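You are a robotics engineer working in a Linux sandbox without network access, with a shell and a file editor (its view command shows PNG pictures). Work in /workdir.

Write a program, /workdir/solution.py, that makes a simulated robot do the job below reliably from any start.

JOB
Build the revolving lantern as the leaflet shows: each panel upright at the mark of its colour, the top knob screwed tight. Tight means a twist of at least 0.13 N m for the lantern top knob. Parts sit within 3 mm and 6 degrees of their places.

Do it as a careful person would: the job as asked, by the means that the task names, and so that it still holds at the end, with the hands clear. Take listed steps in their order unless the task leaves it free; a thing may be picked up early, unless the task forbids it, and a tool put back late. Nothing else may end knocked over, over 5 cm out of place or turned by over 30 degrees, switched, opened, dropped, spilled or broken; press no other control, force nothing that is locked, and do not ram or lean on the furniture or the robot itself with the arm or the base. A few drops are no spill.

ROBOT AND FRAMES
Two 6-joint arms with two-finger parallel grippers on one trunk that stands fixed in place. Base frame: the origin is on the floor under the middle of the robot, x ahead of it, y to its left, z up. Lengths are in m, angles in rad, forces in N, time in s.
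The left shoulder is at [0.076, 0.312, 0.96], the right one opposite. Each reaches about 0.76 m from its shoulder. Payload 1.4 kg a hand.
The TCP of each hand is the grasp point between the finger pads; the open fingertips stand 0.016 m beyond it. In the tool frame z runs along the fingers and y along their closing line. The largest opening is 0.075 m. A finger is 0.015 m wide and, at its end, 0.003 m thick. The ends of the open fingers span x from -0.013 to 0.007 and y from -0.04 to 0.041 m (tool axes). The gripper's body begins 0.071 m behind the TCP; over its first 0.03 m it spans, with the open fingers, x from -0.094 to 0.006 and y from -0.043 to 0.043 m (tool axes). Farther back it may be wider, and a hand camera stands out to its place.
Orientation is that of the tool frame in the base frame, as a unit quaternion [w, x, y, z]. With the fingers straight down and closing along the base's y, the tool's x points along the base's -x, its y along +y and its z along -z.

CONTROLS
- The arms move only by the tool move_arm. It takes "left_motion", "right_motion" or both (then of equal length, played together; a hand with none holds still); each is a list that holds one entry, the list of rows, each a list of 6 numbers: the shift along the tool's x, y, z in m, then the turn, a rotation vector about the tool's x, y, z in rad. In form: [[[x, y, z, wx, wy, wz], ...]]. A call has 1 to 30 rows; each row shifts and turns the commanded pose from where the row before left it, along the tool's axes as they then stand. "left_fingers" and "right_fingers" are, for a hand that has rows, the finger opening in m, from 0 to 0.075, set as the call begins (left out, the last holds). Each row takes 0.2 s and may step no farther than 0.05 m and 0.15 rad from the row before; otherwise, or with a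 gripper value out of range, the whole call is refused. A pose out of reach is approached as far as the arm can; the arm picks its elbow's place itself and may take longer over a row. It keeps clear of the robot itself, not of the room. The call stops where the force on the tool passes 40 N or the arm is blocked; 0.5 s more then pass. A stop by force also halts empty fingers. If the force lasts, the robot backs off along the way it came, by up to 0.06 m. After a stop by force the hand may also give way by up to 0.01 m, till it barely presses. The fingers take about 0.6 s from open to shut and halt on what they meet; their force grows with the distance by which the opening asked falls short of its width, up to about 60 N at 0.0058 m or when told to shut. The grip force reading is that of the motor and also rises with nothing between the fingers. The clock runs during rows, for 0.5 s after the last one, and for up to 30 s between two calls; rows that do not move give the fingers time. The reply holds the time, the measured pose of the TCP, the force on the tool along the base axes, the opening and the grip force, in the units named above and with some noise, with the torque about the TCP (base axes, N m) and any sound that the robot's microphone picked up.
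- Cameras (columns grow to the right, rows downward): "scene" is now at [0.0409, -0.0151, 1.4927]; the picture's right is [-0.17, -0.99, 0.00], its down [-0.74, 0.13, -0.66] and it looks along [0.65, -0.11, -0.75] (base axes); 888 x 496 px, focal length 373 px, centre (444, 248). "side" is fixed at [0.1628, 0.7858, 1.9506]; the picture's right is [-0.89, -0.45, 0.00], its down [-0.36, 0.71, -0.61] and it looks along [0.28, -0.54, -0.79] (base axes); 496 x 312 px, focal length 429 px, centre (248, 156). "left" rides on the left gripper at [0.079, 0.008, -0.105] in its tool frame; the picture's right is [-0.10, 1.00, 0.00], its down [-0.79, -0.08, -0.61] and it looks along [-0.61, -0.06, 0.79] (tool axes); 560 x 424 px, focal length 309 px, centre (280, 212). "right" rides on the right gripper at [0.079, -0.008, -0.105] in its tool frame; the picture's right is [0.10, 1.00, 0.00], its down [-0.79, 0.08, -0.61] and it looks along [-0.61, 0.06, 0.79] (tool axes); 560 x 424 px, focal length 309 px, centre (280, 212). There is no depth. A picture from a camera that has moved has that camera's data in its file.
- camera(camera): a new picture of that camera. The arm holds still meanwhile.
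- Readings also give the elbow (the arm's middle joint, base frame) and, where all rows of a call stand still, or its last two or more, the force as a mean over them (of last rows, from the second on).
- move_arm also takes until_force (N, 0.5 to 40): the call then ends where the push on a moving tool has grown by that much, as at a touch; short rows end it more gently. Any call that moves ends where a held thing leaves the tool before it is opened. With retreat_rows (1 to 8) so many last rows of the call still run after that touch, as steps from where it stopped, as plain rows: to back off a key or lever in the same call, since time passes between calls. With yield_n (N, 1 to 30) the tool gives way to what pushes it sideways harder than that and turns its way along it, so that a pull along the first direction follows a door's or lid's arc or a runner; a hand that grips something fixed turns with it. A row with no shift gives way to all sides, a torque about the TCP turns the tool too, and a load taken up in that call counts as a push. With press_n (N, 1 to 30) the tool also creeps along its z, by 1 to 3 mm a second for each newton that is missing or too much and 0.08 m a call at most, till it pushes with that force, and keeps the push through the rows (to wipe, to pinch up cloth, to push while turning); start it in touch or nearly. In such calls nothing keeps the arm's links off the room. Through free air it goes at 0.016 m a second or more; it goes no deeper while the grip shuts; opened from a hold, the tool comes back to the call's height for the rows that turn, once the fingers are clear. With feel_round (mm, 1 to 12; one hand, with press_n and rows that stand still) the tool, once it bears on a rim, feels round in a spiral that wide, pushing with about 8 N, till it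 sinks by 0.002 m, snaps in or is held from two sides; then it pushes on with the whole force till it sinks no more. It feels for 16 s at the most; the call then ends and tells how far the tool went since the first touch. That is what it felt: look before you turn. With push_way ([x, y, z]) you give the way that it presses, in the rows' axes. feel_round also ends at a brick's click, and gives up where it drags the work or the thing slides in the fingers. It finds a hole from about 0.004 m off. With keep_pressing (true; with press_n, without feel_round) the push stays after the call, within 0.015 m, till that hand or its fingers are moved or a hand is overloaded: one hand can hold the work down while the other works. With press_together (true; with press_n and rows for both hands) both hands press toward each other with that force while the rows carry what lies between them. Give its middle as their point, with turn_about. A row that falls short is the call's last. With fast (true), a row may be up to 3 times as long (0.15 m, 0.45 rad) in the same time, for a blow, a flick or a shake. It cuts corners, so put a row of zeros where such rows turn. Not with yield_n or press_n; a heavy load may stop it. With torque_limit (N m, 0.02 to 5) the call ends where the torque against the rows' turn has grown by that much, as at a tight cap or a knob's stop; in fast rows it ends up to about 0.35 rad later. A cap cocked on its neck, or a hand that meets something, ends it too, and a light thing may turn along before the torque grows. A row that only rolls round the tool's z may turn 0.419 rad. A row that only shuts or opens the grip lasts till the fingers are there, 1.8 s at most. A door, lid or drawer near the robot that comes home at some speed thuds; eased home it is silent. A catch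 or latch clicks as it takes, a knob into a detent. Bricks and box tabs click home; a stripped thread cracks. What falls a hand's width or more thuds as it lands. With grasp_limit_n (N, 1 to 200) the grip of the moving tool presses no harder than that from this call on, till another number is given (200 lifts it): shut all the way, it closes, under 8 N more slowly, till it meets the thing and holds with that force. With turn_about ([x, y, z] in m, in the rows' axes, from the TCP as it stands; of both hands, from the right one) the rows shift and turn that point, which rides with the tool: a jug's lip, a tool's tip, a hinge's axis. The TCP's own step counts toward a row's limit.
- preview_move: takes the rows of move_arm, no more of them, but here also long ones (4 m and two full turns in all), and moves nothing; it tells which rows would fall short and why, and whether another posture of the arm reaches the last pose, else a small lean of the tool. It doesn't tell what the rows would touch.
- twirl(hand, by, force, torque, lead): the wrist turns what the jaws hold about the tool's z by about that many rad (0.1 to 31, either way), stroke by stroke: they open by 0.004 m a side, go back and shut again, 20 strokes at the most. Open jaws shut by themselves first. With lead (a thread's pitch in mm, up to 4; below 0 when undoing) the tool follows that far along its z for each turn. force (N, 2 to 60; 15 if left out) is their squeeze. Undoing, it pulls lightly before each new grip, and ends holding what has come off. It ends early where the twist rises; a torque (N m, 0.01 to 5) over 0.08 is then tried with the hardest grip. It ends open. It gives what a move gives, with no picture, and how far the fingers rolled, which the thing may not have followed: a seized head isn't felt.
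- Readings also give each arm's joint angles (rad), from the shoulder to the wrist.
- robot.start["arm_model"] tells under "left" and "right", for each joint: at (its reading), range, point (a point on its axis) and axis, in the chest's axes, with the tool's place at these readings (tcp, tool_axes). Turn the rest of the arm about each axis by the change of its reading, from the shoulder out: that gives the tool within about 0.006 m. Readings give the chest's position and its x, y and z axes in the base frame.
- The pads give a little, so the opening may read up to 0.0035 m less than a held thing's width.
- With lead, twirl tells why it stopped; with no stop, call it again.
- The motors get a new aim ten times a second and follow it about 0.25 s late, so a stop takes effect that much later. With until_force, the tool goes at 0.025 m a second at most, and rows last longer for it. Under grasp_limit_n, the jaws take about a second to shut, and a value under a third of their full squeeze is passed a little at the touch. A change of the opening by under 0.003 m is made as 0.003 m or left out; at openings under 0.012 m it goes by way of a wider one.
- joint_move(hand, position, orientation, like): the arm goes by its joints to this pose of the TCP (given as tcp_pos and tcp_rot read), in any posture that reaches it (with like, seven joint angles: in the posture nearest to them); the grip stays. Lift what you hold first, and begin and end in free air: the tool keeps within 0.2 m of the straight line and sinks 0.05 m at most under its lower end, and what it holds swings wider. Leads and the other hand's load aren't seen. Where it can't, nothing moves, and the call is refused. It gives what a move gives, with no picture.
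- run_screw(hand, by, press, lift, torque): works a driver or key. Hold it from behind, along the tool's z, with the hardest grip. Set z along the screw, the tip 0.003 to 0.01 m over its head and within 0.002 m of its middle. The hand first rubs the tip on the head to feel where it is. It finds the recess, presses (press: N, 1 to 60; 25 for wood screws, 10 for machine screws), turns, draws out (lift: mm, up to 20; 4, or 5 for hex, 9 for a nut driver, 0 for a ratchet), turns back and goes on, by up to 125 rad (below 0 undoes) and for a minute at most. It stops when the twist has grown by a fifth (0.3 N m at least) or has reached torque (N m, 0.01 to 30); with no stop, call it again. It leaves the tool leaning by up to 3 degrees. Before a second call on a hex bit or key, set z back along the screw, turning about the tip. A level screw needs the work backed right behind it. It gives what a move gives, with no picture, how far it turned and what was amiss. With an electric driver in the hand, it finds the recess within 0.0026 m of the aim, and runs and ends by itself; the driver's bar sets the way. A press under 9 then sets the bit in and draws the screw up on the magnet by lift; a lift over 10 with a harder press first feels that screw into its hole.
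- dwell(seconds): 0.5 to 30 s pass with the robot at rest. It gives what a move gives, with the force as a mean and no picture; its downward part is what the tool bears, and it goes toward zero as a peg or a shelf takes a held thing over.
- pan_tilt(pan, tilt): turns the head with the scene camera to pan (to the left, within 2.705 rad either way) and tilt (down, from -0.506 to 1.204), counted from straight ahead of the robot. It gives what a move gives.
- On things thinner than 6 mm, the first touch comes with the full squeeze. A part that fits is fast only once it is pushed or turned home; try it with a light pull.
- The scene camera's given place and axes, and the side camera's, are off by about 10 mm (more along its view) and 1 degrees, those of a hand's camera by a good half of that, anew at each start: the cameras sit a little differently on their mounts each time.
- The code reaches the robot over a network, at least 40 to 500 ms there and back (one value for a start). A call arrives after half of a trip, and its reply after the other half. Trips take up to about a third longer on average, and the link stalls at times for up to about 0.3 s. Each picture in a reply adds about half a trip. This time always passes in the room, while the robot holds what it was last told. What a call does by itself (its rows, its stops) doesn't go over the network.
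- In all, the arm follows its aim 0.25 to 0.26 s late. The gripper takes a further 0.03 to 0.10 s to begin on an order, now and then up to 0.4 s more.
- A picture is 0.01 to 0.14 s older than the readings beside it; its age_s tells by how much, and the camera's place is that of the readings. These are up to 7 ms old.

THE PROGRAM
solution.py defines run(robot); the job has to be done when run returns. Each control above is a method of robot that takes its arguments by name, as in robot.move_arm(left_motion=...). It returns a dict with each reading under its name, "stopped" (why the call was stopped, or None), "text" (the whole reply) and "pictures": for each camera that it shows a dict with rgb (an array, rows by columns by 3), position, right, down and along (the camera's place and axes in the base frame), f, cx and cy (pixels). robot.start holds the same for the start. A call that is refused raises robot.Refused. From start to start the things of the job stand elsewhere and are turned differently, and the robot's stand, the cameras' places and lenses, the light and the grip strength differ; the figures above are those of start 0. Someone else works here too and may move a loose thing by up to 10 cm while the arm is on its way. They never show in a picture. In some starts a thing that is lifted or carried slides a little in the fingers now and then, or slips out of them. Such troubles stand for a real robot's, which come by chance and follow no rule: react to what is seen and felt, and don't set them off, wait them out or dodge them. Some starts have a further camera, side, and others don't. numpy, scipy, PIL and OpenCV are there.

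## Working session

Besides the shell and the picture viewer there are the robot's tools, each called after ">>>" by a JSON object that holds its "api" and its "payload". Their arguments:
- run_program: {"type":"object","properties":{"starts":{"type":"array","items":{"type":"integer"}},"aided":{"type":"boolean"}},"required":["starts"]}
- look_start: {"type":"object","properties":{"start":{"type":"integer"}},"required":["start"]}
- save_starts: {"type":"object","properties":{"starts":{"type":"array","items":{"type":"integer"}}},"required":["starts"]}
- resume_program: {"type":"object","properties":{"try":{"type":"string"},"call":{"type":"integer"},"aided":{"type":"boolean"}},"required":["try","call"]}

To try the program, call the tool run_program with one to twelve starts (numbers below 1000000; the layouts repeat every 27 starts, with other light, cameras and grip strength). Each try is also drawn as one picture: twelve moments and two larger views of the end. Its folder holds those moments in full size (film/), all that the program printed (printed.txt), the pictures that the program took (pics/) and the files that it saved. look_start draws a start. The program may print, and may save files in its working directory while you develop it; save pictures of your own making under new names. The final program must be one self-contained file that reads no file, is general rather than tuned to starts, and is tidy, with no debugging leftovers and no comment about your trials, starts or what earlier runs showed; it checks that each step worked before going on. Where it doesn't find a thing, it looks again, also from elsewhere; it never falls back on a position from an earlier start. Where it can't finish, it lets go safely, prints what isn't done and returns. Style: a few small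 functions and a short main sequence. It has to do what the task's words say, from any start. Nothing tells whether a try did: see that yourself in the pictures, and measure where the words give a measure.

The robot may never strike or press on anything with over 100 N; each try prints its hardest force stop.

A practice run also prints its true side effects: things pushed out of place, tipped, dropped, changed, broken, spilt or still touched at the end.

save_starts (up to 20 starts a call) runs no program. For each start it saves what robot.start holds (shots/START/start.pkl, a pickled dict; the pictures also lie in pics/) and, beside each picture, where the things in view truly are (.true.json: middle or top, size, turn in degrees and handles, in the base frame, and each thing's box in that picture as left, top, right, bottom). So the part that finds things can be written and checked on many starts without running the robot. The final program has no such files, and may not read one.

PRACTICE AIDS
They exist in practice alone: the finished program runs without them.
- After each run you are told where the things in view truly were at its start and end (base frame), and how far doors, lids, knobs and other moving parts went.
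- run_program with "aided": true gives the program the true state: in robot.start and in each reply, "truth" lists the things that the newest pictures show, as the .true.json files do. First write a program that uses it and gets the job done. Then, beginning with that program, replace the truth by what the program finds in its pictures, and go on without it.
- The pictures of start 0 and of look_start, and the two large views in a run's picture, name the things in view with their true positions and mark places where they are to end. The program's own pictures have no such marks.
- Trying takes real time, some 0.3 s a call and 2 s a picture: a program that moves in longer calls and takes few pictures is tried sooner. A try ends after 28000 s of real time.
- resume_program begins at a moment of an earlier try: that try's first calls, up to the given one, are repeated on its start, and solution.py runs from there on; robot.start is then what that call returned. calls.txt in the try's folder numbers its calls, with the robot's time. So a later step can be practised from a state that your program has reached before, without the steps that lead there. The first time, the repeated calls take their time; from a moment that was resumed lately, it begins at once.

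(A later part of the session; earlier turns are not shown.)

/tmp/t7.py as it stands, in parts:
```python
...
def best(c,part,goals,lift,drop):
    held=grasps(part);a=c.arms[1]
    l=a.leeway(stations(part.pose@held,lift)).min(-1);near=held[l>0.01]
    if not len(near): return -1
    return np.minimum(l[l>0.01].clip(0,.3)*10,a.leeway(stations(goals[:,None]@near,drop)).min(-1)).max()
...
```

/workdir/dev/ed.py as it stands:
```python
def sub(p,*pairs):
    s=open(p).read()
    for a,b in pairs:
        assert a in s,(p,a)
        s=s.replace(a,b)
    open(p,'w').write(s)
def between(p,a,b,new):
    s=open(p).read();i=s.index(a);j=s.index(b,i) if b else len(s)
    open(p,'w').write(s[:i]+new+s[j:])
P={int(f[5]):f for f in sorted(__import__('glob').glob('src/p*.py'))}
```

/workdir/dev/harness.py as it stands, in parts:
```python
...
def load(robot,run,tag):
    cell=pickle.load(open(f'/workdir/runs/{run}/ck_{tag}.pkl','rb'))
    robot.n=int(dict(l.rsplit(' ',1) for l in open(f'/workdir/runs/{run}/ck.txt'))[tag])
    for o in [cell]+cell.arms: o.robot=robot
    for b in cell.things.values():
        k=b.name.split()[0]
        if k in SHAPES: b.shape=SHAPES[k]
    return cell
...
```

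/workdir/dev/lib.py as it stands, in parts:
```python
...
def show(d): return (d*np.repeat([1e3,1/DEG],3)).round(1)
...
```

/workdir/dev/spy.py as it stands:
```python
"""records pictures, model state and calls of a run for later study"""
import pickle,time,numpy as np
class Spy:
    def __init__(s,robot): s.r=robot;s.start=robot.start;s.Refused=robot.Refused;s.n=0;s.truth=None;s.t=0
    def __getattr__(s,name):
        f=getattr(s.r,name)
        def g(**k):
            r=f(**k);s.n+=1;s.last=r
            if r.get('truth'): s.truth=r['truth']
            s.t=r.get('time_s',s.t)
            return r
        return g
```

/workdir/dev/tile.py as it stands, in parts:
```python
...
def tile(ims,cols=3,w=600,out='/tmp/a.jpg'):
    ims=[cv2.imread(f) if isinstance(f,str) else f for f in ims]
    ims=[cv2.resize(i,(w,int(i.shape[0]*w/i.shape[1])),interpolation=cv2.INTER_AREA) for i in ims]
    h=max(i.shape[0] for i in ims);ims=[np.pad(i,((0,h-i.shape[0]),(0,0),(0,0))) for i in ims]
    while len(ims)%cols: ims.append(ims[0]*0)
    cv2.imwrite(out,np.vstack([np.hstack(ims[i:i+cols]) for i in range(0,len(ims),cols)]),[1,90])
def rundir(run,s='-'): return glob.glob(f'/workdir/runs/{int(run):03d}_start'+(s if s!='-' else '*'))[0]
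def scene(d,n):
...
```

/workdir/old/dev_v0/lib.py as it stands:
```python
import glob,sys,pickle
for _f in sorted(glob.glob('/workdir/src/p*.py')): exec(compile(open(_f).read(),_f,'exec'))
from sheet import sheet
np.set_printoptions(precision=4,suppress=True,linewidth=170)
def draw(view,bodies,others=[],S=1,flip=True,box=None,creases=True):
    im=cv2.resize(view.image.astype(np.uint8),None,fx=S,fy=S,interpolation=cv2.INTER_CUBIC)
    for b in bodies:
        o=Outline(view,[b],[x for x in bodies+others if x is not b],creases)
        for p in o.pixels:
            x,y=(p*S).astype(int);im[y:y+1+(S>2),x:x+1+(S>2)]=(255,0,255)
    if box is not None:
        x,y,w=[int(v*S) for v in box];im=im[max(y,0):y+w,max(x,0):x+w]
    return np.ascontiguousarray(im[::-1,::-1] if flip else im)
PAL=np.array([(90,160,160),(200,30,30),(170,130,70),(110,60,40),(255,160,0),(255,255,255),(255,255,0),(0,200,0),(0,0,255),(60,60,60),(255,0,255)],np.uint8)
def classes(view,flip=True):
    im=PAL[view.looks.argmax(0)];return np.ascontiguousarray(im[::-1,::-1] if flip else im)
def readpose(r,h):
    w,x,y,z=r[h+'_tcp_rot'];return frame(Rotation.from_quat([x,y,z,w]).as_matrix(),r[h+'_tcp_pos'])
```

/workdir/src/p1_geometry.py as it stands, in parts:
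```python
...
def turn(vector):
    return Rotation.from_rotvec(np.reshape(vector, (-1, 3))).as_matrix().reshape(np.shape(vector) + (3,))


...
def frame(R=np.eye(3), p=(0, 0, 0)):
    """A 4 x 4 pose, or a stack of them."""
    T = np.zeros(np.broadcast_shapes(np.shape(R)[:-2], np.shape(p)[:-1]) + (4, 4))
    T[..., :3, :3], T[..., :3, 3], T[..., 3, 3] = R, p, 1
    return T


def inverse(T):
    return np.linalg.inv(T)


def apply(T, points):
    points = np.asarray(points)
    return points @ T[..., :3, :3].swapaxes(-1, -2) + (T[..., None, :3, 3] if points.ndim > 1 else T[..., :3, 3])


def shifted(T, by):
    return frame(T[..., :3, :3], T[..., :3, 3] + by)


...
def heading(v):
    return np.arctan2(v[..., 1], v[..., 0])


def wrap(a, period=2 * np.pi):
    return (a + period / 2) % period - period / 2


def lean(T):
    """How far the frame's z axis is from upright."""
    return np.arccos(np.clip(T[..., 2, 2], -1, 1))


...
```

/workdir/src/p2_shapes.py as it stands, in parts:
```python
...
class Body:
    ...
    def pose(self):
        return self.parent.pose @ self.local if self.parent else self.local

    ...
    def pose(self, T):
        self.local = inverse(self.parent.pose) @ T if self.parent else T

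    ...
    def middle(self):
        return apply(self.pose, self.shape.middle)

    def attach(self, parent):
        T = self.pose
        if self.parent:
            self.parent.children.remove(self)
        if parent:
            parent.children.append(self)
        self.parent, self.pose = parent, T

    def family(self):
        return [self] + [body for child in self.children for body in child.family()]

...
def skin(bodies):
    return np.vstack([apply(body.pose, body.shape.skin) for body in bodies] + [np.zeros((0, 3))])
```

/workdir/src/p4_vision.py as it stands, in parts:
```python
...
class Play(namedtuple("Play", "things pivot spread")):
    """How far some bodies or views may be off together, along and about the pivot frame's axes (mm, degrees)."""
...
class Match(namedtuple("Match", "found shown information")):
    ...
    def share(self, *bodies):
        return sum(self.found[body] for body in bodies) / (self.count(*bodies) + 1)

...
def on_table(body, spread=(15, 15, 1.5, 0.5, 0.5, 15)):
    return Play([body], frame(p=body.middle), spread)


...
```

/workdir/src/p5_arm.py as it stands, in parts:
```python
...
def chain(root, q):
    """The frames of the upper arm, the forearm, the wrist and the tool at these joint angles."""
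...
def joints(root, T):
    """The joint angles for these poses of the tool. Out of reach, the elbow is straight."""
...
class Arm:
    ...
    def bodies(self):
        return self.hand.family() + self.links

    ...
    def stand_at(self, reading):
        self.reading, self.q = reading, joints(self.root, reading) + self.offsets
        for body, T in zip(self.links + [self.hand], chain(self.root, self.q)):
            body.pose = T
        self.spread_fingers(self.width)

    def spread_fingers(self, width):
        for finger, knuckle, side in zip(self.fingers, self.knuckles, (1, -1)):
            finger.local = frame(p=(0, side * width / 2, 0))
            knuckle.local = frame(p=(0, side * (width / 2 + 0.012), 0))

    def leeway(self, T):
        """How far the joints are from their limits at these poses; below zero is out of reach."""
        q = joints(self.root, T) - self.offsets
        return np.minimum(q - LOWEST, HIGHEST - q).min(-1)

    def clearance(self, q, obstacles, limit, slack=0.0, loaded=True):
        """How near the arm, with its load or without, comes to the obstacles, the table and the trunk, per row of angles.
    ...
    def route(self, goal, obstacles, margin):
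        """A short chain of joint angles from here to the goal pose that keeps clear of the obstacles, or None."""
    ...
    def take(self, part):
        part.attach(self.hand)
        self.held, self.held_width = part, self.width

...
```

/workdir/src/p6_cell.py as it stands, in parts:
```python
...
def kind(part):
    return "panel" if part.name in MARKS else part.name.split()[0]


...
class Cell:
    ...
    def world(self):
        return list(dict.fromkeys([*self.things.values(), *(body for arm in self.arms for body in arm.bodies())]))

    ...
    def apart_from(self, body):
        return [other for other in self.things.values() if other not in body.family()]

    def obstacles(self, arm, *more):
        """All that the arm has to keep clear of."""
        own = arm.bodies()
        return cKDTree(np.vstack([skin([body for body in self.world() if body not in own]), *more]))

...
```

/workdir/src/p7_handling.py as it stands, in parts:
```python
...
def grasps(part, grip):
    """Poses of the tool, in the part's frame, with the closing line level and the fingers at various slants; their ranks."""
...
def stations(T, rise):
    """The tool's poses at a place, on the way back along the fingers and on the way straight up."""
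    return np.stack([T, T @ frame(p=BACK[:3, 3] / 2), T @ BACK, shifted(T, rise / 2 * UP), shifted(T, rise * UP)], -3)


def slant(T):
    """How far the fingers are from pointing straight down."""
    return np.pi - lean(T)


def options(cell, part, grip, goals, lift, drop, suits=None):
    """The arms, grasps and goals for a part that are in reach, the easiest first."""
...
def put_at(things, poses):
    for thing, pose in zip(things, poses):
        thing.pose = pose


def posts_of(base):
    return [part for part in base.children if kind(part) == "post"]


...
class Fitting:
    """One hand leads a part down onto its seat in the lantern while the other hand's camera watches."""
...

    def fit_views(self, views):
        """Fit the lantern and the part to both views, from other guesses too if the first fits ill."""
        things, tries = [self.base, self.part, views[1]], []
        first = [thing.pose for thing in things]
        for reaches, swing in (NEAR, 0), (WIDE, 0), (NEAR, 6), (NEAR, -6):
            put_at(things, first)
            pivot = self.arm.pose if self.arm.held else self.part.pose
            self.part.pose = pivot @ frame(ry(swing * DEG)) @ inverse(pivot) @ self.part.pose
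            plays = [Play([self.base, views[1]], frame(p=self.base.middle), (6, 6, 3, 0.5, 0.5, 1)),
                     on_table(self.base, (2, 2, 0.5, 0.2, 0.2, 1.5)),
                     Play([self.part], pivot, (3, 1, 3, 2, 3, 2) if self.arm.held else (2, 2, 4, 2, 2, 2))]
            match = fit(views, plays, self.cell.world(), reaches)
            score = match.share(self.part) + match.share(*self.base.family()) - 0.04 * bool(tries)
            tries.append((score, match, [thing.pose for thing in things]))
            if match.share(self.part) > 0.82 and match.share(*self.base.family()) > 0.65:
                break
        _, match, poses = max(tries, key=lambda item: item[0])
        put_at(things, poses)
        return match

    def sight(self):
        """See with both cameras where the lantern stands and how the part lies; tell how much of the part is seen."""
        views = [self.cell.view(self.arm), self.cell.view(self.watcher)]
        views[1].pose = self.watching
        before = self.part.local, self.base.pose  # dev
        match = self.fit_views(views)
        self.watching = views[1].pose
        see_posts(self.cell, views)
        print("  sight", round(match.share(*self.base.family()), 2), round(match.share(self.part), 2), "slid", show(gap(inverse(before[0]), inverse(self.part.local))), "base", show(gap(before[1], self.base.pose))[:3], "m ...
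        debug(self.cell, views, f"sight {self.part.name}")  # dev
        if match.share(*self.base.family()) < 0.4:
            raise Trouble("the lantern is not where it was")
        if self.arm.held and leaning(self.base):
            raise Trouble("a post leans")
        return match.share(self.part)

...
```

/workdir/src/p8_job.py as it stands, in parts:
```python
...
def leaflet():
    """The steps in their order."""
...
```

```bash
cd /workdir/dev; cat > /tmp/t19.py <<'E'
import sys;sys.path.insert(0,'/workdir/dev')
from harness import *
c=pickle.load(open('/workdir/runs/028_start35/ck_round.pkl','rb'))
a=c.plan.arm;print(show(gap(c.things['base'].pose,a.pose)),show(gap(c.things['base'].pose,c.things['knob'].pose)),c.things['base'].pose[:3,3],a.width)
E
python3 /tmp/t19.py; cd ..; tail -12 runs/028_start35/views.txt; N=$(tail -12 runs/028_start35/views.txt | grep -E "reach|twirled" | head -3| cut -d' ' -f1 | tr '\n' ',' | sed 's/,$//'); python3 dev/tile.py 28 35 $N
```

```text
[  -0.1   -1.   192.  -173.5  -46.2    0.4] [  0.  -0. 174.  -0.  -0.  60.] [ 0.3426 -0.0331  0.7377] 0.0476
195 sight knob call 693
196 reach knob call 696
197 twirled call 700
198 twirled call 702
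199 twirled call 706
200 twirled call 708
201 twirled call 710
202 twirled call 720
203 twirled call 728
204 twirled call 736
205 twirled call 746
206 twirled call 749
```

View /tmp/a.jpg

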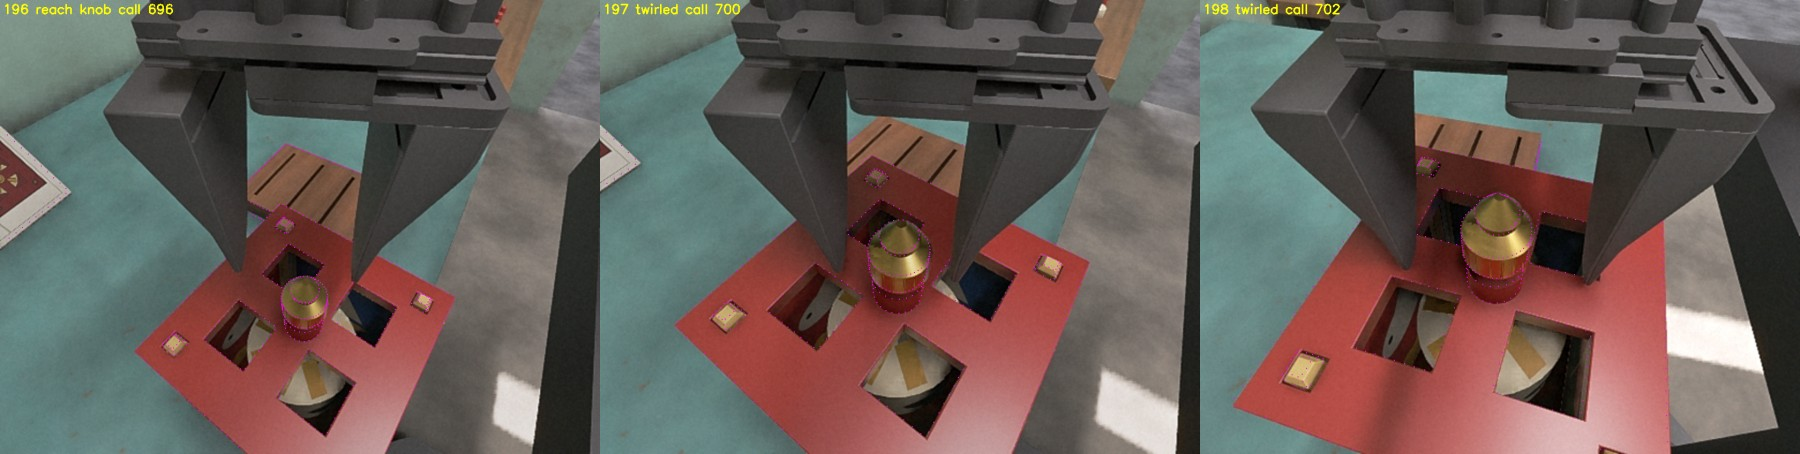

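```bash
cd /workdir; tail -14 runs/028_start33/calls.txt; tail -4 runs/028_start33/views.txt; ls runs/028_start33/film; grep -rh "short" runs/*/printed.txt | cut -c1-400 | sort | uniq -c | sort -rn | head; cat > /tmp/t20.py <<'E'
import sys;sys.path.insert(0,'/workdir/dev')
from tile import *
d=rundir(28,'33');k,v,c=scene(d,163)
L,R=c.arms;print(L.q.round(2),R.q.round(2))
c.things['yellow'].attach(R.hand);R.stand_at(shifted(R.pose,.149*UP))
r=L.route(chain(L.root,L.parking)[-1],c.obstacles(L),.025);print(np.array(r).round(2))
q=np.vstack([L.between(a,b,0.04)[1:] for a,b in zip(r,r[1:])])
print(L.clearance(q,cKDTree(skin(R.bodies())),.15).round(3));print(q.round(2))
E
python3 /tmp/t20.py
```

```text
570 1033.8 s move_arm
571 1035.2 s move_arm
572 1036.6 s move_arm
573 1038.0 s move_arm
574 1039.2 s move_arm
575 1041.3 s move_arm
576 1042.1 s move_arm
577 1044.3 s move_arm
578 1044.4 s camera
579 1044.6 s camera
580 1055.1 s move_arm
581 1062.7 s move_arm
582 1063.5 s move_arm
583 1064.3 s move_arm
161 sight yellow call 567
162 sight yellow call 567
163 sight yellow call 579
164 sight yellow call 579
00_0s.png
01_50s.png
02_90s.png
03_143s.png
04_219s.png
05_307s.png
06_444s.png
07_578s.png
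08_674s.png
09_788s.png
10_921s.png
11_1064s.png
      1 {'stopped': None, 'text': 'left hand would fall short: row 1 (row 1: joint 4 at its end (1 is at the shoulder); short by 0.477 m and 0.0 rad; no clear posture reaches the last pose from here)', 'left hand would fall short': 'row 1 (row 1: joint 4 at its end (1 is at the shoulder); short by 0.477 m and 0.0 rad; no clear posture reaches the last pose from here)', 'truth': [{'name': 'lantern base', '
[-1.49  0.34  1.6   1.04  0.86 -0.68] [ 0.67  0.15  2.08  0.54  0.33 -0.7 ]
[[-1.49  0.34  1.6   1.04  0.86 -0.68]
 [-1.34  0.07  1.91  0.82  0.79 -0.82]
 [-0.65  0.06  2.    1.24  0.64 -0.1 ]
 [ 1.   -0.15  1.75  1.42  0.   -0.  ]]
[0.051 0.052 0.048 0.032 0.028 0.044 0.044 0.052 0.072 0.105 0.118 0.126 0.114 0.094 0.092 0.097 0.1   0.113]
[[-1.41  0.21  1.76  0.93  0.83 -0.75]
 [-1.34  0.07  1.91  0.82  0.79 -0.82]
 [-1.24  0.07  1.93  0.88  0.77 -0.72]
 [-1.14  0.07  1.94  0.94  0.75 -0.62]
 [-1.04  0.07  1.95  1.    0.73 -0.51]
 [-0.94  0.07  1.96  1.06  0.71 -0.41]
 [-0.84  0.07  1.97  1.12  0.69 -0.3 ]
 [-0.74  0.07  1.99  1.18  0.67 -0.2 ]
 [-0.65  0.06  2.    1.24  0.64 -0.1 ]
 [-0.46  0.04  1.97  1.26  0.57 -0.09]
 [-0.28  0.02  1.94  1.28  0.5  -0.08]
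 [-0.1  -0.01  1.92  1.3   0.43 -0.06]
 [ 0.09 -0.03  1.89  1.32  0.36 -0.05]
 [ 0.27 -0.05  1.86  1.34  0.29 -0.04]
 [ 0.45 -0.08  1.83  1.36  0.21 -0.03]
 [ 0.63 -0.1   1.81  1.38  0.14 -0.02]
 [ 0.82 -0.13  1.78  1.4   0.07 -0.01]
 [ 1.   -0.15  1.75  1.42  0.   -0.  ]]
```

```bash
cd /workdir; python3 -c "
import sys;sys.path.insert(0,'dev')
from tile import *
import glob
tile(sorted(glob.glob('runs/028_start33/film/*'))[-2:],2,800)"; cp /tmp/a.jpg /tmp/b.jpg
```

```text
(no output)
```

View /tmp/b.jpg

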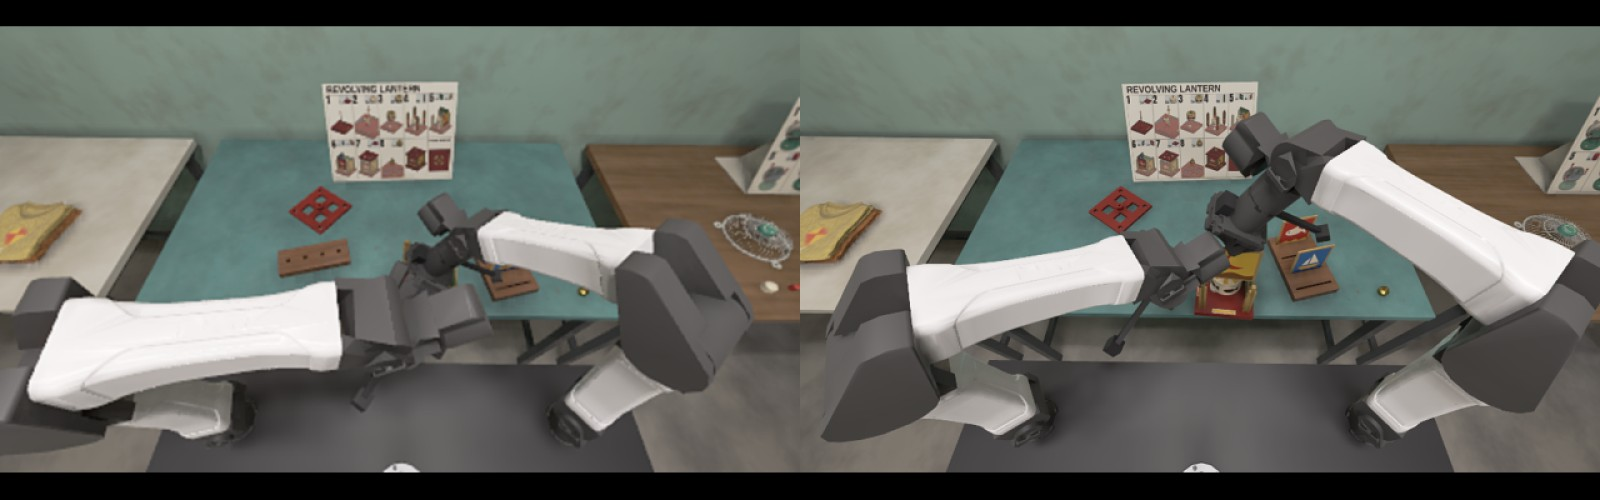

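```bash
cd /workdir; cp -r src old/src_c; python3 - <<'E'
import sys;sys.path.insert(0,'dev')
from ed import *
between(P[7],'    def fit_views(self, views):','    def sight(self):','''    def fit_views(self, views):
        """Fit the lantern and the part to both views, from several guesses, and keep what fits best."""
        things, tries = [self.base, self.part, views[1]], []
        pivot, spread = (self.arm.pose, (3, 1, 3, 2, 3, 2)) if self.arm.held else (self.part.pose, (2, 2, 4, 2, 2, 2))
        if self.arm.held and kind(self.part) == "panel":
            self.part.local, spread = between_pads(self.part.local), (3, 0.15, 3, 0.15, 3, 0.15)
        first = [thing.pose for thing in things]
        for reaches, swing in (NEAR, 0), (NEAR[2:], 0), (WIDE, 0), (NEAR, 6), (NEAR, -6):
            put_at(things, first)
            self.part.pose = pivot @ frame(ry(swing * DEG)) @ inverse(pivot) @ self.part.pose
            plays = [Play([self.base, views[1]], frame(p=self.base.middle), (6, 6, 3, 0.5, 0.5, 1)),
                     on_table(self.base, (2, 2, 0.5, 0.2, 0.2, 1.5)), Play([self.part], pivot, spread)]
            match = fit(views, plays, self.cell.world(), reaches)
            score = match.share(self.part) + match.share(*self.base.family()) - 0.03 * (len(tries) > 1)
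            tries.append((score, match, [thing.pose for thing in things]))
            score, match, poses = max(tries, key=lambda item: item[0])
            if len(tries) > 1 and match.share(self.part) > 0.82 and match.share(*self.base.family()) > 0.65:
                break
        put_at(things, poses)
        return match

''')
sub(P[7],('''def posts_of(base):''','''def between_pads(T):
    """A panel's pose in the hand, made flat to the pads and midway between them."""
    T = frame(turn(np.cross(T[:3, 1] * np.sign(T[1, 1]), [0, 1, 0]))) @ T
    return shifted(T, [0, -T[1, 3], 0])


def posts_of(base):'''))
E
cat > /tmp/t21.py <<'E'
import sys;sys.path.insert(0,'/workdir/dev')
from tile import *
TN=dict(red='carp',yellow='moon',green='lotus',blue='boat')
def rebuild(d,n,name):
    k,v,c=scene(d,n);k2,v2,_=scene(d,n+1)
    arm=min(c.arms,key=lambda a:a.width);part=c.things[name]
    arm.take(part)
    f=Fitting(c,Plan(arm,part,None,None,c.things['base'].pose,0,0));return k,[v,v2],c,f
if __name__=='__main__':
 for run,s,sel in (27,'31',range(116,126)),(28,'33',range(130,165)),(28,'35',range(129,147)),(28,'36',range(117,146)):
  d=rundir(run,s);L=[l.split() for l in open(d+'/views.txt')]
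  print(run,s)
  for l in [l for l in L if l[1]=='sight' and l[2] in TN][::2]:
    n=int(l[0]);name=l[2]
    if n not in sel: continue
    k=pickle.load(open(f'{d}/v/{n:03d}.pkl','rb'))
    P={b[0]:b[2] for b in k['bodies']};T=k['truth'] or [];tb=[t for t in T if t['name']=='lantern base'];tr=[t for t in T if t['name']==TN[name]+' panel']
    if not(tb and tr) or P[name]!='hand': continue
    k,views,c,f=rebuild(d,n,name);out=[]
    for again in 0,1:
        if again: m=f.fit_views(views)
        loc=f.part.local;nrm=loc[:3,1]*np.sign(loc[1,1]);off=nrm@loc[:3,3];B=f.base.pose
        h=heading(B[:3,0]);h=h+wrap(tb[0]['yaw']*DEG-h,np.pi/2)
        t=(np.array(tr[0]['centre'])-tb[0]['centre'])@rz(h)*1e3
        Lb=inverse(B)@f.part.pose;est=apply(Lb,SHAPES['red'].middle)*1e3;ny=(inverse(B)@f.arm.pose)[:3,1];nx=np.cross(ny,UP)
        out.append('hand %.1f %s err n %.1f a %.1f yaw %.1f tilt %.1f/%d'%(off*1e3,(nrm[[0,2]]/DEG).round(1),(est-t)[:2]@ny[:2],(est-t)[:2]@nx[:2],wrap(heading(Lb[:3,0])/DEG-tr[0]['yaw']+h/DEG,90),lean(Lb)/DEG,tr[0]['tilt']))
    print(' ',n,name,' => '.join(out),round(m.share(f.part),2))
E
OMP_NUM_THREADS=1 python3 /tmp/t21.py
```

```text
27 31
  116 blue hand 1.5 [ 0.8 -3.4] err n 1.0 a 1.2 yaw 4.3 tilt 1.6/4 => hand 0.3 [-0.1  0. ] err n -1.5 a 1.0 yaw 1.1 tilt 3.7/4 0.9
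  118 blue hand 2.5 [ 1.5 -2.9] err n 0.5 a 1.6 yaw 4.6 tilt 0.5/3 => hand 0.2 [-0.1  0. ] err n -1.7 a 1.2 yaw 0.7 tilt 2.1/3 0.89
  120 blue hand 3.1 [ 2.6 -2.6] err n 4.0 a 1.3 yaw 3.1 tilt 2.2/2 => hand -0.0 [-0.1 -0.1] err n 0.6 a 0.7 yaw -0.8 tilt 2.5/2 0.9
  122 blue hand 3.1 [ 2.7 -2.7] err n 4.4 a 1.6 yaw 3.9 tilt 0.2/0 => hand -0.0 [-0.1 -0. ] err n 0.6 a 1.2 yaw 0.1 tilt 0.3/0 0.89
  124 blue hand 0.4 [ 0.  -0.2] err n 1.4 a 1.5 yaw 0.4 tilt 0.2/0 => hand 0.2 [-0.2 -0.1] err n 1.2 a 1.3 yaw 0.1 tilt 0.2/0 0.93
28 33
  130 yellow hand 0.3 [0.2 0.2] err n 0.3 a -0.5 yaw -0.3 tilt 2.5/2 => hand 0.2 [0.1 0.2] err n 0.3 a -0.5 yaw -0.4 tilt 2.5/2 0.84
  132 yellow hand 0.3 [0.1 0.2] err n 0.4 a 0.4 yaw 0.1 tilt 0.1/0 => hand 0.1 [0.  0.1] err n 0.4 a 0.3 yaw 0.0 tilt 0.1/0 0.83
  134 yellow hand 0.3 [0.2 0.2] err n 0.5 a 0.3 yaw 0.1 tilt 0.4/0 => hand 0.2 [0.1 0.1] err n 0.5 a 0.3 yaw -0.0 tilt 0.3/0 0.87
  136 yellow hand 1.6 [ 1.5 -0.8] err n 2.7 a 0.7 yaw 1.6 tilt 0.3/0 => hand 0.2 [0.1 0.1] err n 1.0 a 0.3 yaw -0.1 tilt 0.1/0 0.85
  138 yellow hand 1.6 [ 1.6 -0.8] err n 2.4 a 0.0 yaw 1.3 tilt 0.2/0 => hand 0.2 [0.1 0.2] err n 0.8 a -0.3 yaw -0.5 tilt 0.2/0 0.84
  140 yellow hand 2.0 [ 2.1 -1. ] err n 2.6 a -0.1 yaw 1.5 tilt 0.0/0 => hand 0.1 [0.1 0.2] err n 0.6 a -0.4 yaw -0.8 tilt 0.1/0 0.87
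  142 yellow hand 2.3 [ 2.4 -1.1] err n 2.3 a 0.4 yaw 2.4 tilt 0.3/0 => hand 0.1 [0.2 0.2] err n 0.1 a 0.1 yaw -0.3 tilt 0.2/0 0.86
  144 yellow hand 2.4 [ 2.6 -1.1] err n 2.7 a -0.3 yaw 1.9 tilt 0.4/0 => hand 0.1 [0.1 0.1] err n 0.7 a 0.1 yaw -0.9 tilt 0.1/0 0.88
  146 yellow hand 0.9 [1.3 0.3] err n 1.1 a -1.7 yaw 0.8 tilt 0.4/1 => hand 0.1 [0.2 0.2] err n 0.8 a -1.6 yaw -0.1 tilt 0.2/1 0.88
  153 yellow hand 2.0 [ 2.1 -1.1] err n 2.0 a -1.2 yaw 2.0 tilt 1.6/2 => hand 0.2 [0.1 0.1] err n 0.2 a -1.3 yaw -0.3 tilt 1.6/2 0.87
  155 yellow hand 1.0 [ 1.1 -0.6] err n 1.1 a -0.7 yaw 1.1 tilt 0.1/0 => hand 0.1 [0.  0.1] err n 0.1 a -0.8 yaw -0.2 tilt 0.1/0 0.87
  157 yellow hand 0.8 [ 0.8 -0.4] err n 0.9 a -0.9 yaw 0.5 tilt 0.5/1 => hand 0.1 [0.  0.1] err n 0.2 a -0.9 yaw -0.5 tilt 0.6/1 0.89
  159 yellow hand 1.0 [ 1.  -0.6] err n 1.5 a -1.0 yaw 1.1 tilt 0.4/0 => hand 0.1 [0.  0.1] err n 0.5 a -1.1 yaw -0.1 tilt 0.2/0 0.87
  161 yellow hand 1.4 [ 1.8 -0.9] err n 1.8 a -3.2 yaw 1.5 tilt 0.7/1 => hand -0.0 [0.2 0. ] err n 0.5 a -3.4 yaw -0.2 tilt 0.7/1 0.86
  163 yellow hand 0.9 [1.4 0.2] err n 0.8 a -1.1 yaw 0.5 tilt 1.0/2 => hand 0.1 [0.1 0.1] err n 0.7 a -1.0 yaw -0.3 tilt 1.0/2 0.88
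28 35
  129 yellow hand 0.6 [ 0.5 -0.4] err n -0.6 a -0.9 yaw 1.3 tilt 1.5/2 => hand 0.0 [ 0. -0.] err n -0.8 a -0.9 yaw 0.7 tilt 1.7/2 0.8
  131 yellow hand 0.1 [ 0.2 -0.1] err n 0.5 a -0.7 yaw -0.4 tilt 0.6/1 => hand -0.0 [0.1 0. ] err n 0.5 a -0.7 yaw -0.5 tilt 0.7/1 0.8
  133 yellow hand 0.1 [ 0.2 -0. ] err n 0.3 a -1.2 yaw -0.6 tilt 0.1/0 => hand -0.0 [0.1 0. ] err n 0.3 a -1.2 yaw -0.7 tilt 0.1/0 0.82
  135 yellow hand 0.1 [ 0.1 -0.2] err n 0.6 a -1.1 yaw 0.5 tilt 0.2/0 => hand -0.0 [ 0.1 -0.1] err n 0.4 a -1.2 yaw 0.4 tilt 0.2/0 0.83
  137 yellow hand 0.1 [0.3 0. ] err n 0.6 a -0.8 yaw -0.1 tilt 0.6/0 => hand -0.0 [0.1 0.1] err n 0.5 a -0.8 yaw -0.2 tilt 0.6/0 0.85
  144 blue hand 0.7 [ 0.7 -0.6] err n -0.1 a -0.1 yaw 0.5 tilt 0.6/1 => hand 0.1 [0.1 0. ] err n -0.6 a 0.1 yaw -0.3 tilt 0.8/1 0.86
  146 blue hand 0.1 [ 0.1 -0. ] err n -0.7 a -0.0 yaw 0.2 tilt 0.3/1 => hand 0.1 [0.1 0.1] err n -0.7 a 0.0 yaw 0.2 tilt 0.5/1 0.84
28 36
  117 yellow hand 0.7 [ 0.5 -0.6] err n -1.2 a 0.7 yaw 0.1 tilt 3.0/5 => hand 0.1 [-0.   0.1] err n -1.5 a 0.8 yaw -0.9 tilt 3.5/5 0.83
  119 yellow hand 1.4 [ 1.  -0.6] err n -0.6 a 0.3 yaw 1.0 tilt 0.4/2 => hand 0.2 [-0.1  0.2] err n -0.6 a 0.4 yaw -0.1 tilt 1.1/2 0.84
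  121 yellow hand 1.4 [ 1.  -0.6] err n -1.0 a 0.6 yaw 1.0 tilt 0.3/1 => hand 0.2 [-0.   0.3] err n -1.0 a 0.9 yaw -0.7 tilt 0.3/1 0.84
  123 yellow hand 1.1 [ 1.1 -0.7] err n 1.0 a 0.3 yaw 0.4 tilt 0.9/2 => hand 0.1 [-0.   0.2] err n 0.7 a 0.4 yaw -0.7 tilt 1.5/2 0.84
  125 yellow hand 1.1 [ 0.6 -0.5] err n 2.4 a 0.7 yaw 1.1 tilt 0.9/1 => hand 0.3 [-0.1  0.4] err n 1.5 a 0.7 yaw 0.0 tilt 1.2/1 0.85
  132 blue hand 0.4 [ 0.2 -1.8] err n 1.7 a -0.1 yaw 0.6 tilt 2.2/1 => hand 0.0 [-0.1  0.1] err n 0.5 a 0.0 yaw -0.5 tilt 0.9/1 0.87
  134 blue hand 0.5 [ 0.3 -1.8] err n 1.0 a -0.0 yaw 1.2 tilt 0.0/2 => hand -0.0 [-0.1  0.1] err n -0.3 a 0.1 yaw -0.0 tilt 1.8/2 0.9
  136 blue hand 0.3 [ 0.2 -1.9] err n 1.3 a -0.7 yaw 1.1 tilt 0.1/2 => hand -0.0 [-0.1  0. ] err n 0.1 a -0.5 yaw -0.0 tilt 1.9/2 0.9
  138 blue hand 0.7 [ 0.5 -1.6] err n 0.6 a -0.8 yaw 1.2 tilt 0.1/2 => hand -0.1 [-0.2  0.1] err n -0.5 a -0.7 yaw -0.1 tilt 1.6/2 0.88
  140 blue hand 0.2 [ 0.3 -2. ] err n 0.3 a -0.3 yaw 0.5 tilt 0.6/2 => hand -0.0 [-0.1  0. ] err n -0.2 a -0.3 yaw -0.6 tilt 1.6/2 0.85
  142 blue hand 0.5 [ 0.6 -1.6] err n 1.9 a -0.5 yaw 1.5 tilt 0.9/2 => hand -0.1 [-0.2  0.1] err n 0.5 a -0.4 yaw 0.1 tilt 2.2/2 0.93
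  144 blue hand -0.1 [-0.3 -0.1] err n 0.9 a -0.9 yaw -0.0 tilt 0.7/1 => hand 0.0 [-0.  0.] err n 0.7 a -0.7 yaw 0.1 tilt 0.8/1 0.9
```

```bash
cd /workdir; cut -c1-200 runs/028_start44/printed.txt | head -70; python3 -c "
import sys;sys.path.insert(0,'dev')
from tile import *
import glob
F=sorted(glob.glob('runs/028_start44/film/*'));print(F)
tile([F[0],F[-1]],2,888)"
```

```text
calibration 3.7 [array([ 0.3,  1. , -0.4,  0.6, -0.1,  1.7]), array([-0.4, -0. ,  0.4,  0.3, -0.4, -0.8])] [ 0.498 -0.051  0.74 ] -111.30880645452277
head [ 8.9  7.5 -3.1  0.4  0.2  1. ]
 inspect stand True 0.95 [ 3.6 -1.1 -6.3  0.8 -0.3 -0.5]
 inspect rack True 0.9 [-2.4 -7.6 -3.8  0.1  0.2  0. ]
 inspect roof True 0.97 [ 2.9  4.2 -6.6  0.5 -0.7 -0.3]
 inspect drum True 0.94 [-0.2 -0.4 -1.  -0.2 -0.2 -3.8]
 inspect light True 0.96 [-0.9  2.9 -7.6  0.  -0.1 -0.7]
 inspect knob True 0.87 [  1.2  -1.4   1.6 -20.6   0.3  -0.1]
head [  0.5 -11.   -2.6  -0.9  -0.1  -0.1]
== survey: call 51, 159 s, cpu 38
 [base 0.89/224 3] [stand 0.90/263 2] [rack 0.75/268 1] [roof 0.98/121 3] [drum 0.93/40 3] [light 0.89/13 2] [knob 0.80/15 5]
shift rack by yellow [11.3 38.4 -0.3  0.   0.  -0. ] 0
 reach yellow right tilt 15 change [-0.4 -0.9  0.2  4.5  0.2 -1.6] 0.89
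 inspect rack True 0.87 [-2.3  1.1 -4.6  0.3  0.9 -0.1]
shift rack by yellow [ 9.1 30.  -0.   0.  -0.  -0. ] 0
 reach yellow right tilt 10 change [-0.3 -2.8 -0.4  0.5  0.3  0.2] 0.9
 inspect rack True 0.92 [ 1.3 -0.8 -4.6  1.3  1.  -0.2]
shift rack by yellow [ 7.9 27.  -0.5  0.  -0.  -0. ] 0
 reach yellow right tilt 10 change [-1.1 -0.1 -0.6  4.1  0.4 -1.3] 0.88
 inspect rack True 0.78 [-3.2 14.5 -4.9  0.9  0.5  0.1]
regrasp knob right 5 5 lean 90 [ 0.36 -0.24] False
 reach knob right tilt 5 change [-0.6 -2.  -0.2 -0.1  0.2  1.4] 0.78
 inspect knob True 0.7 [-3.4 -2.1 -1.4  1.7  0.8 -0. ]
regrasp knob right 20 49 lean 20 [ 0.45 -0.26] False
 reach knob right tilt 20 change [ 0.7  2.1 -3.5  0.2 -0.2 -0.5] 0.8
 inspect knob True 0.63 [   2.4    1.1   -3.2  -20.7   12.6 -117.5]
shift base by base [  64.2 -112.3    0.     0.     0.    16.3] 0.01
 reach base right tilt 25 change [-1.4 -1.3  0.7  0.  -0.2  0. ] 0.92
 inspect base True 0.89 [-3.4  5.2 -0.1  0.   0.4 -8.5]
Trying again: the light is out of reach.
 [base 0.94/231 4] [stand 0.90/263 2] [rack 0.73/273 3] [roof 0.98/121 3] [drum 0.94/40 3] [light 0.89/13 2] [knob 0.86/14 2]
shift base by base [-0.4 -8.5  0.1 -0.1 -0.4  9.3] 0.01
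 reach base right tilt 15 change [ 0.4  0.2  0.3  0.1 -0.  -0.1] 0.91
 inspect base True 0.91 [ 0.   0.8 -0.2  0.1  0.4 -1.2]
Trying again: the light is out of reach.
 [base 0.93/232 3] [stand 0.90/262 2] [rack 0.72/273 3] [roof 0.98/121 3] [drum 0.94/40 3] [light 0.89/13 2] [knob 0.86/14 2]
Trying again: the light is out of reach.
 [base 0.93/232 3] [stand 0.90/262 2] [rack 0.72/273 3] [roof 0.98/121 3] [drum 0.94/40 3] [light 0.89/13 2] [knob 0.85/14 2]
Trying again: the light is out of reach.
 [base 0.92/232 3] [stand 0.90/263 2] [rack 0.73/273 3] [roof 0.98/121 3] [drum 0.93/40 3] [light 0.91/13 2] [knob 0.85/14 2]
Trying again: the light is out of reach.
  TRUE base [0.371, -0.078, 0.83] -97.0 0 [  0. 180.]
FAILED light
['runs/028_start44/film/00_0s.png', 'runs/028_start44/film/01_27s.png', 'runs/028_start44/film/02_47s.png', 'runs/028_start44/film/03_90s.png', 'runs/028_start44/film/04_99s.png', 'runs/028_start44/film/05_134s.png', 'runs/028_start44/film/06_159s.png', 'runs/028_start44/film/07_193s.png', 'runs/028_start44/film/08_233s.png', 'runs/028_start44/film/09_300s.png', 'runs/028_start44/film/10_344s.png', 'runs/028_start44/film/11_364s.png']
```

View /tmp/a.jpg

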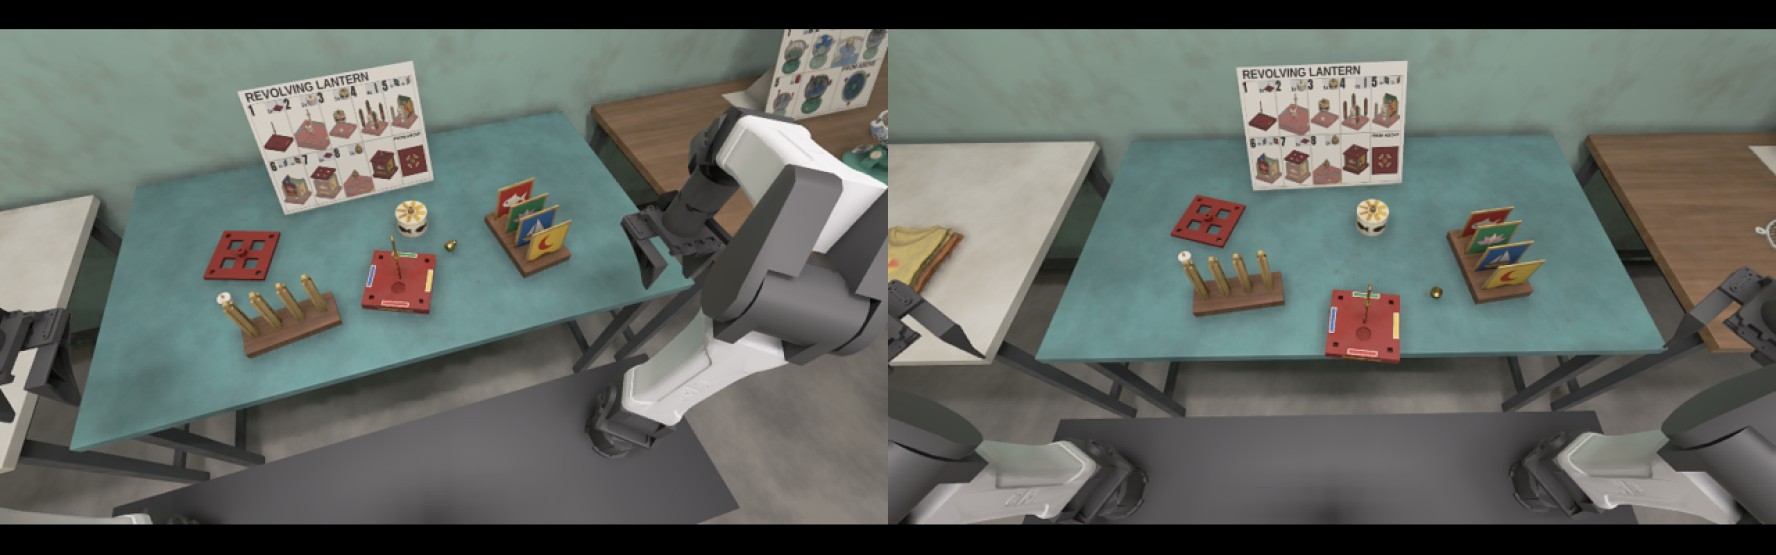

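```bash
cd /workdir/dev; cat > /tmp/t22.py <<'E'
import sys;sys.path.insert(0,'/workdir/dev')
from harness import *
c=pickle.load(open('/workdir/runs/028_start44/ck_survey.pkl','rb'))
print({n:b.middle.round(3) for n,b in c.things.items()},c.table_edge)
base=c.things['base'];base.pose=frame(rz(-97*DEG),(0.371,-.078,.74))
part=c.things['light'];step=next(leaflet());grip=GRIPS['light']
print(lean(part.pose)/DEG,part.pose[:3,3])
held,rank=grasps(part,grip);arm=c.arms[0]
lee=arm.leeway(stations(part.pose@held,.02)).min(-1);print((lee>.01).sum(),lee.max())
others=cKDTree(skin(c.apart_from(part)));own=cKDTree(skin([part]))
arm.spread_fingers(.052)
for h,l in zip(held[lee>0.01],lee[lee>0.01]):
    T=part.pose@h;q=joints(arm.root,stations(T,0))
    print(round(slant(T)/DEG),round(heading(T[:3,2])/DEG),round(T[2,0],2),l.round(2),arm.clearance(q[:3],others,.02,.004,False).round(4),arm.clearance(q[:3],own,.02,.008,False).round(4))
print(len(options(c,part,grip,base.pose@step.seats,.02,.025)))
E
python3 /tmp/t22.py | cut -c1-900 | head -90
```

```text
{'base': array([ 0.498, -0.051,  0.83 ]), 'stand': array([0.455, 0.205, 0.745]), 'post 1': array([0.465, 0.133, 0.817]), 'post 2': array([0.459, 0.18 , 0.817]), 'post 3': array([0.452, 0.228, 0.818]), 'post 4': array([0.446, 0.276, 0.818]), 'rack': array([ 0.547, -0.386,  0.75 ]), 'red': array([ 0.619, -0.374,  0.801]), 'green': array([ 0.565, -0.382,  0.802]), 'blue': array([ 0.519, -0.389,  0.803]), 'yellow': array([ 0.469, -0.398,  0.803]), 'leaflet': array([ 0.884, -0.001,  0.874]), 'roof': array([0.684, 0.315, 0.745]), 'drum': array([ 0.667, -0.119,  0.773]), 'light': array([0.56 , 0.35 , 0.748]), 'knob': array([ 0.566, -0.2  ,  0.754])} 0.30800000000000005
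0.1142782694120656 [0.5596 0.3501 0.7324]
244 1.0941311401143634
5 -1 -0.09 0.19 [0.0048 0.02   0.02  ] [0.0088 0.02   0.02  ]
10 -1 -0.17 0.52 [0.0044 0.02   0.02  ] [0.0084 0.02   0.02  ]
15 -1 -0.26 0.74 [0.0039 0.02   0.02  ] [0.0079 0.02   0.02  ]
20 -1 -0.34 0.92 [0.0036 0.02   0.02  ] [0.0076 0.02   0.02  ]
25 -1 -0.42 1.07 [0.0033 0.02   0.02  ] [0.0073 0.02   0.02  ]
30 -1 -0.5 0.95 [0.003 0.02  0.02 ] [0.007 0.02  0.02 ]
35 -1 -0.57 0.81 [0.0028 0.02   0.02  ] [0.0068 0.02   0.02  ]
40 -1 -0.64 0.68 [0.0026 0.0169 0.02  ] [0.0066 0.02   0.02  ]
45 -1 -0.71 0.57 [0.0025 0.0185 0.02  ] [0.0065 0.02   0.02  ]
50 -1 -0.77 0.47 [0.0025 0.0186 0.0191] [0.0052 0.02   0.02  ]
55 -1 -0.82 0.38 [-0.008   0.0064  0.0188] [-0.008   0.0064  0.02  ]
60 -1 -0.87 0.31 [-0.021  -0.0085  0.004 ] [-0.021  -0.0085  0.004 ]
65 -1 -0.91 0.25 [-0.0339 -0.0233 -0.0127] [-0.0339 -0.0233 -0.0127]
70 -1 -0.94 0.17 [-0.0464 -0.0379 -0.0293] [-0.0464 -0.0379 -0.0293]
5 14 -0.09 0.19 [0.0048 0.02   0.02  ] [0.0088 0.02   0.02  ]
10 14 -0.17 0.52 [0.0044 0.02   0.02  ] [0.0084 0.02   0.02  ]
15 14 -0.26 0.74 [0.0039 0.02   0.02  ] [0.0079 0.02   0.02  ]
20 14 -0.34 0.92 [0.0036 0.02   0.02  ] [0.0076 0.02   0.02  ]
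25 14 -0.42 1.07 [0.0033 0.02   0.02  ] [0.0073 0.02   0.02  ]
30 14 -0.5 0.95 [0.003 0.02  0.02 ] [0.007 0.02  0.02 ]
35 14 -0.57 0.81 [0.0028 0.0082 0.0097] [0.0068 0.02   0.02  ]
40 14 -0.64 0.68 [0.0025 0.0023 0.0028] [0.0066 0.02   0.02  ]
45 14 -0.71 0.57 [0.0016 0.0018 0.001 ] [0.0065 0.02   0.02  ]
50 14 -0.77 0.47 [0.0019 0.0017 0.0009] [0.0052 0.02   0.02  ]
55 14 -0.82 0.38 [-0.008   0.0021  0.0009] [-0.008   0.0064  0.02  ]
60 14 -0.87 0.31 [-0.021  -0.0085  0.0012] [-0.021  -0.0085  0.004 ]
65 14 -0.91 0.26 [-0.0339 -0.0233 -0.0127] [-0.0339 -0.0233 -0.0127]
70 14 -0.94 0.18 [-0.0464 -0.0379 -0.0293] [-0.0464 -0.0379 -0.0293]
5 29 -0.09 0.22 [0.0048 0.0136 0.02  ] [0.0088 0.02   0.02  ]
10 29 -0.17 0.52 [0.0044 0.0043 0.0046] [0.0084 0.02   0.02  ]
15 29 -0.26 0.72 [0.0019 0.0015 0.0007] [0.0079 0.02   0.02  ]
20 29 -0.34 0.89 [0.0009 0.0013 0.0015] [0.0076 0.02   0.02  ]
25 29 -0.42 1.04 [0.0012 0.0013 0.0012] [0.0073 0.02   0.02  ]
30 29 -0.5 1.0 [0.001  0.0013 0.0023] [0.007 0.02  0.02 ]
35 29 -0.57 0.87 [0.0016 0.0014 0.0009] [0.0068 0.02   0.02  ]
40 29 -0.64 0.75 [0.0004 0.002  0.0005] [0.0066 0.02   0.02  ]
45 29 -0.71 0.65 [0.001  0.0011 0.0021] [0.0065 0.02   0.02  ]
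50 29 -0.77 0.55 [0.0019 0.0008 0.0016] [0.0052 0.02   0.02  ]
55 29 -0.82 0.47 [-0.008   0.0011  0.0006] [-0.008   0.0064  0.02  ]
60 29 -0.87 0.4 [-0.021  -0.0085  0.0006] [-0.021  -0.0085  0.004 ]
65 29 -0.91 0.35 [-0.0339 -0.0233 -0.0127] [-0.0339 -0.0233 -0.0127]
70 29 -0.94 0.32 [-0.0464 -0.0379 -0.0293] [-0.0464 -0.0379 -0.0293]
75 29 -0.97 0.13 [-0.0585 -0.0521 -0.0456] [-0.0585 -0.0521 -0.0456]
5 44 -0.09 0.26 [0.0048 0.0118 0.0196] [0.0088 0.02   0.02  ]
10 44 -0.17 0.52 [0.0031 0.0028 0.0042] [0.0084 0.02   0.02  ]
15 44 -0.26 0.69 [0.0015 0.0006 0.001 ] [0.0079 0.02   0.02  ]
20 44 -0.34 0.84 [0.001  0.0008 0.0005] [0.0076 0.02   0.02  ]
25 44 -0.42 0.97 [0.0006 0.0011 0.0016] [0.0073 0.02   0.02  ]
30 44 -0.5 1.09 [0.0013 0.0007 0.0011] [0.007 0.02  0.02 ]
35 44 -0.57 0.99 [0.0007 0.0011 0.0015] [0.0068 0.02   0.02  ]
40 44 -0.64 0.89 [0.0013 0.0011 0.002 ] [0.0066 0.02   0.02  ]
45 44 -0.71 0.8 [0.0015 0.0007 0.0016] [0.0065 0.02   0.02  ]
50 44 -0.77 0.72 [0.0006 0.0008 0.0012] [0.0052 0.02   0.02  ]
55 44 -0.82 0.65 [-0.008   0.0008  0.0005] [-0.008   0.0064  0.02  ]
60 44 -0.87 0.59 [-0.021  -0.0085  0.0007] [-0.021  -0.0085  0.004 ]
65 44 -0.91 0.54 [-0.0339 -0.0233 -0.0127] [-0.0339 -0.0233 -0.0127]
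70 44 -0.94 0.51 [-0.0464 -0.0379 -0.0293] [-0.0464 -0.0379 -0.0293]
75 44 -0.97 0.45 [-0.0585 -0.0521 -0.0456] [-0.0585 -0.0521 -0.0456]
5 59 -0.09 0.31 [0.0048 0.02   0.02  ] [0.0088 0.02   0.02  ]
10 59 -0.17 0.49 [0.0044 0.02   0.02  ] [0.0084 0.02   0.02  ]
15 59 -0.26 0.61 [0.0039 0.0112 0.0112] [0.0079 0.02   0.02  ]
20 59 -0.34 0.72 [0.0036 0.0028 0.0018] [0.0076 0.02   0.02  ]
25 59 -0.42 0.83 [0.0033 0.0015 0.0011] [0.0073 0.02   0.02  ]
30 59 -0.5 0.92 [0.003  0.0011 0.0011] [0.007 0.02  0.02 ]
35 59 -0.57 1.0 [0.0019 0.0008 0.0008] [0.0068 0.02   0.02  ]
40 59 -0.64 0.91 [0.0007 0.0014 0.0012] [0.0066 0.02   0.02  ]
45 59 -0.71 0.83 [0.0013 0.0014 0.0014] [0.0065 0.02   0.02  ]
50 59 -0.77 0.74 [0.0016 0.0006 0.0006] [0.0052 0.02   0.02  ]
55 59 -0.82 0.65 [-0.008   0.0008  0.0009] [-0.008   0.0064  0.02  ]
60 59 -0.87 0.56 [-0.021  -0.0085  0.0001] [-0.021  -0.0085  0.004 ]
65 59 -0.91 0.48 [-0.0339 -0.0233 -0.0127] [-0.0339 -0.0233 -0.0127]
70 59 -0.94 0.39 [-0.0464 -0.0379 -0.0293] [-0.0464 -0.0379 -0.0293]
75 59 -0.97 0.31 [-0.0585 -0.0521 -0.0456] [-0.0585 -0.0521 -0.0456]
0 74 -0.0 0.19 [0.0052 0.02   0.02  ] [0.0092 0.02   0.02  ]
5 74 -0.09 0.35 [0.0048 0.02   0.02  ] [0.0088 0.02   0.02  ]
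10 74 -0.17 0.44 [0.0044 0.02   0.02  ] [0.0084 0.02   0.02  ]
15 74 -0.26 0.51 [0.0039 0.02   0.02  ] [0.0079 0.02   0.02  ]
20 74 -0.34 0.58 [0.0036 0.02   0.02  ] [0.0076 0.02   0.02  ]
25 74 -0.42 0.63 [0.0033 0.02   0.02  ] [0.0073 0.02   0.02  ]
30 74 -0.5 0.68 [0.003 0.02  0.02 ] [0.007 0.02  0.02 ]
35 74 -0.57 0.7 [0.0028 0.02   0.0171] [0.0068 0.02   0.02  ]
40 74 -0.64 0.67 [0.0026 0.02   0.0169] [0.0066 0.02   0.02  ]
45 74 -0.71 0.63 [0.0025 0.0174 0.0123] [0.0065 0.02   0.02  ]
50 74 -0.77 0.6 [0.0025 0.0049 0.004 ] [0.0052 0.02   0.02  ]
55 74 -0.82 0.56 [-0.008   0.0014  0.0011] [-0.008   0.0064  0.02  ]
60 74 -0.87 0.49 [-0.021  -0.0085  0.0015] [-0.021  -0.0085  0.004 ]
65 74 -0.91 0.4 [-0.0339 -0.0233 -0.0127] [-0.0339 -0.0233 -0.0127]Exception ignored on flushing sys.stdout:
BrokenPipeError: [Errno 32] Broken pipe
```

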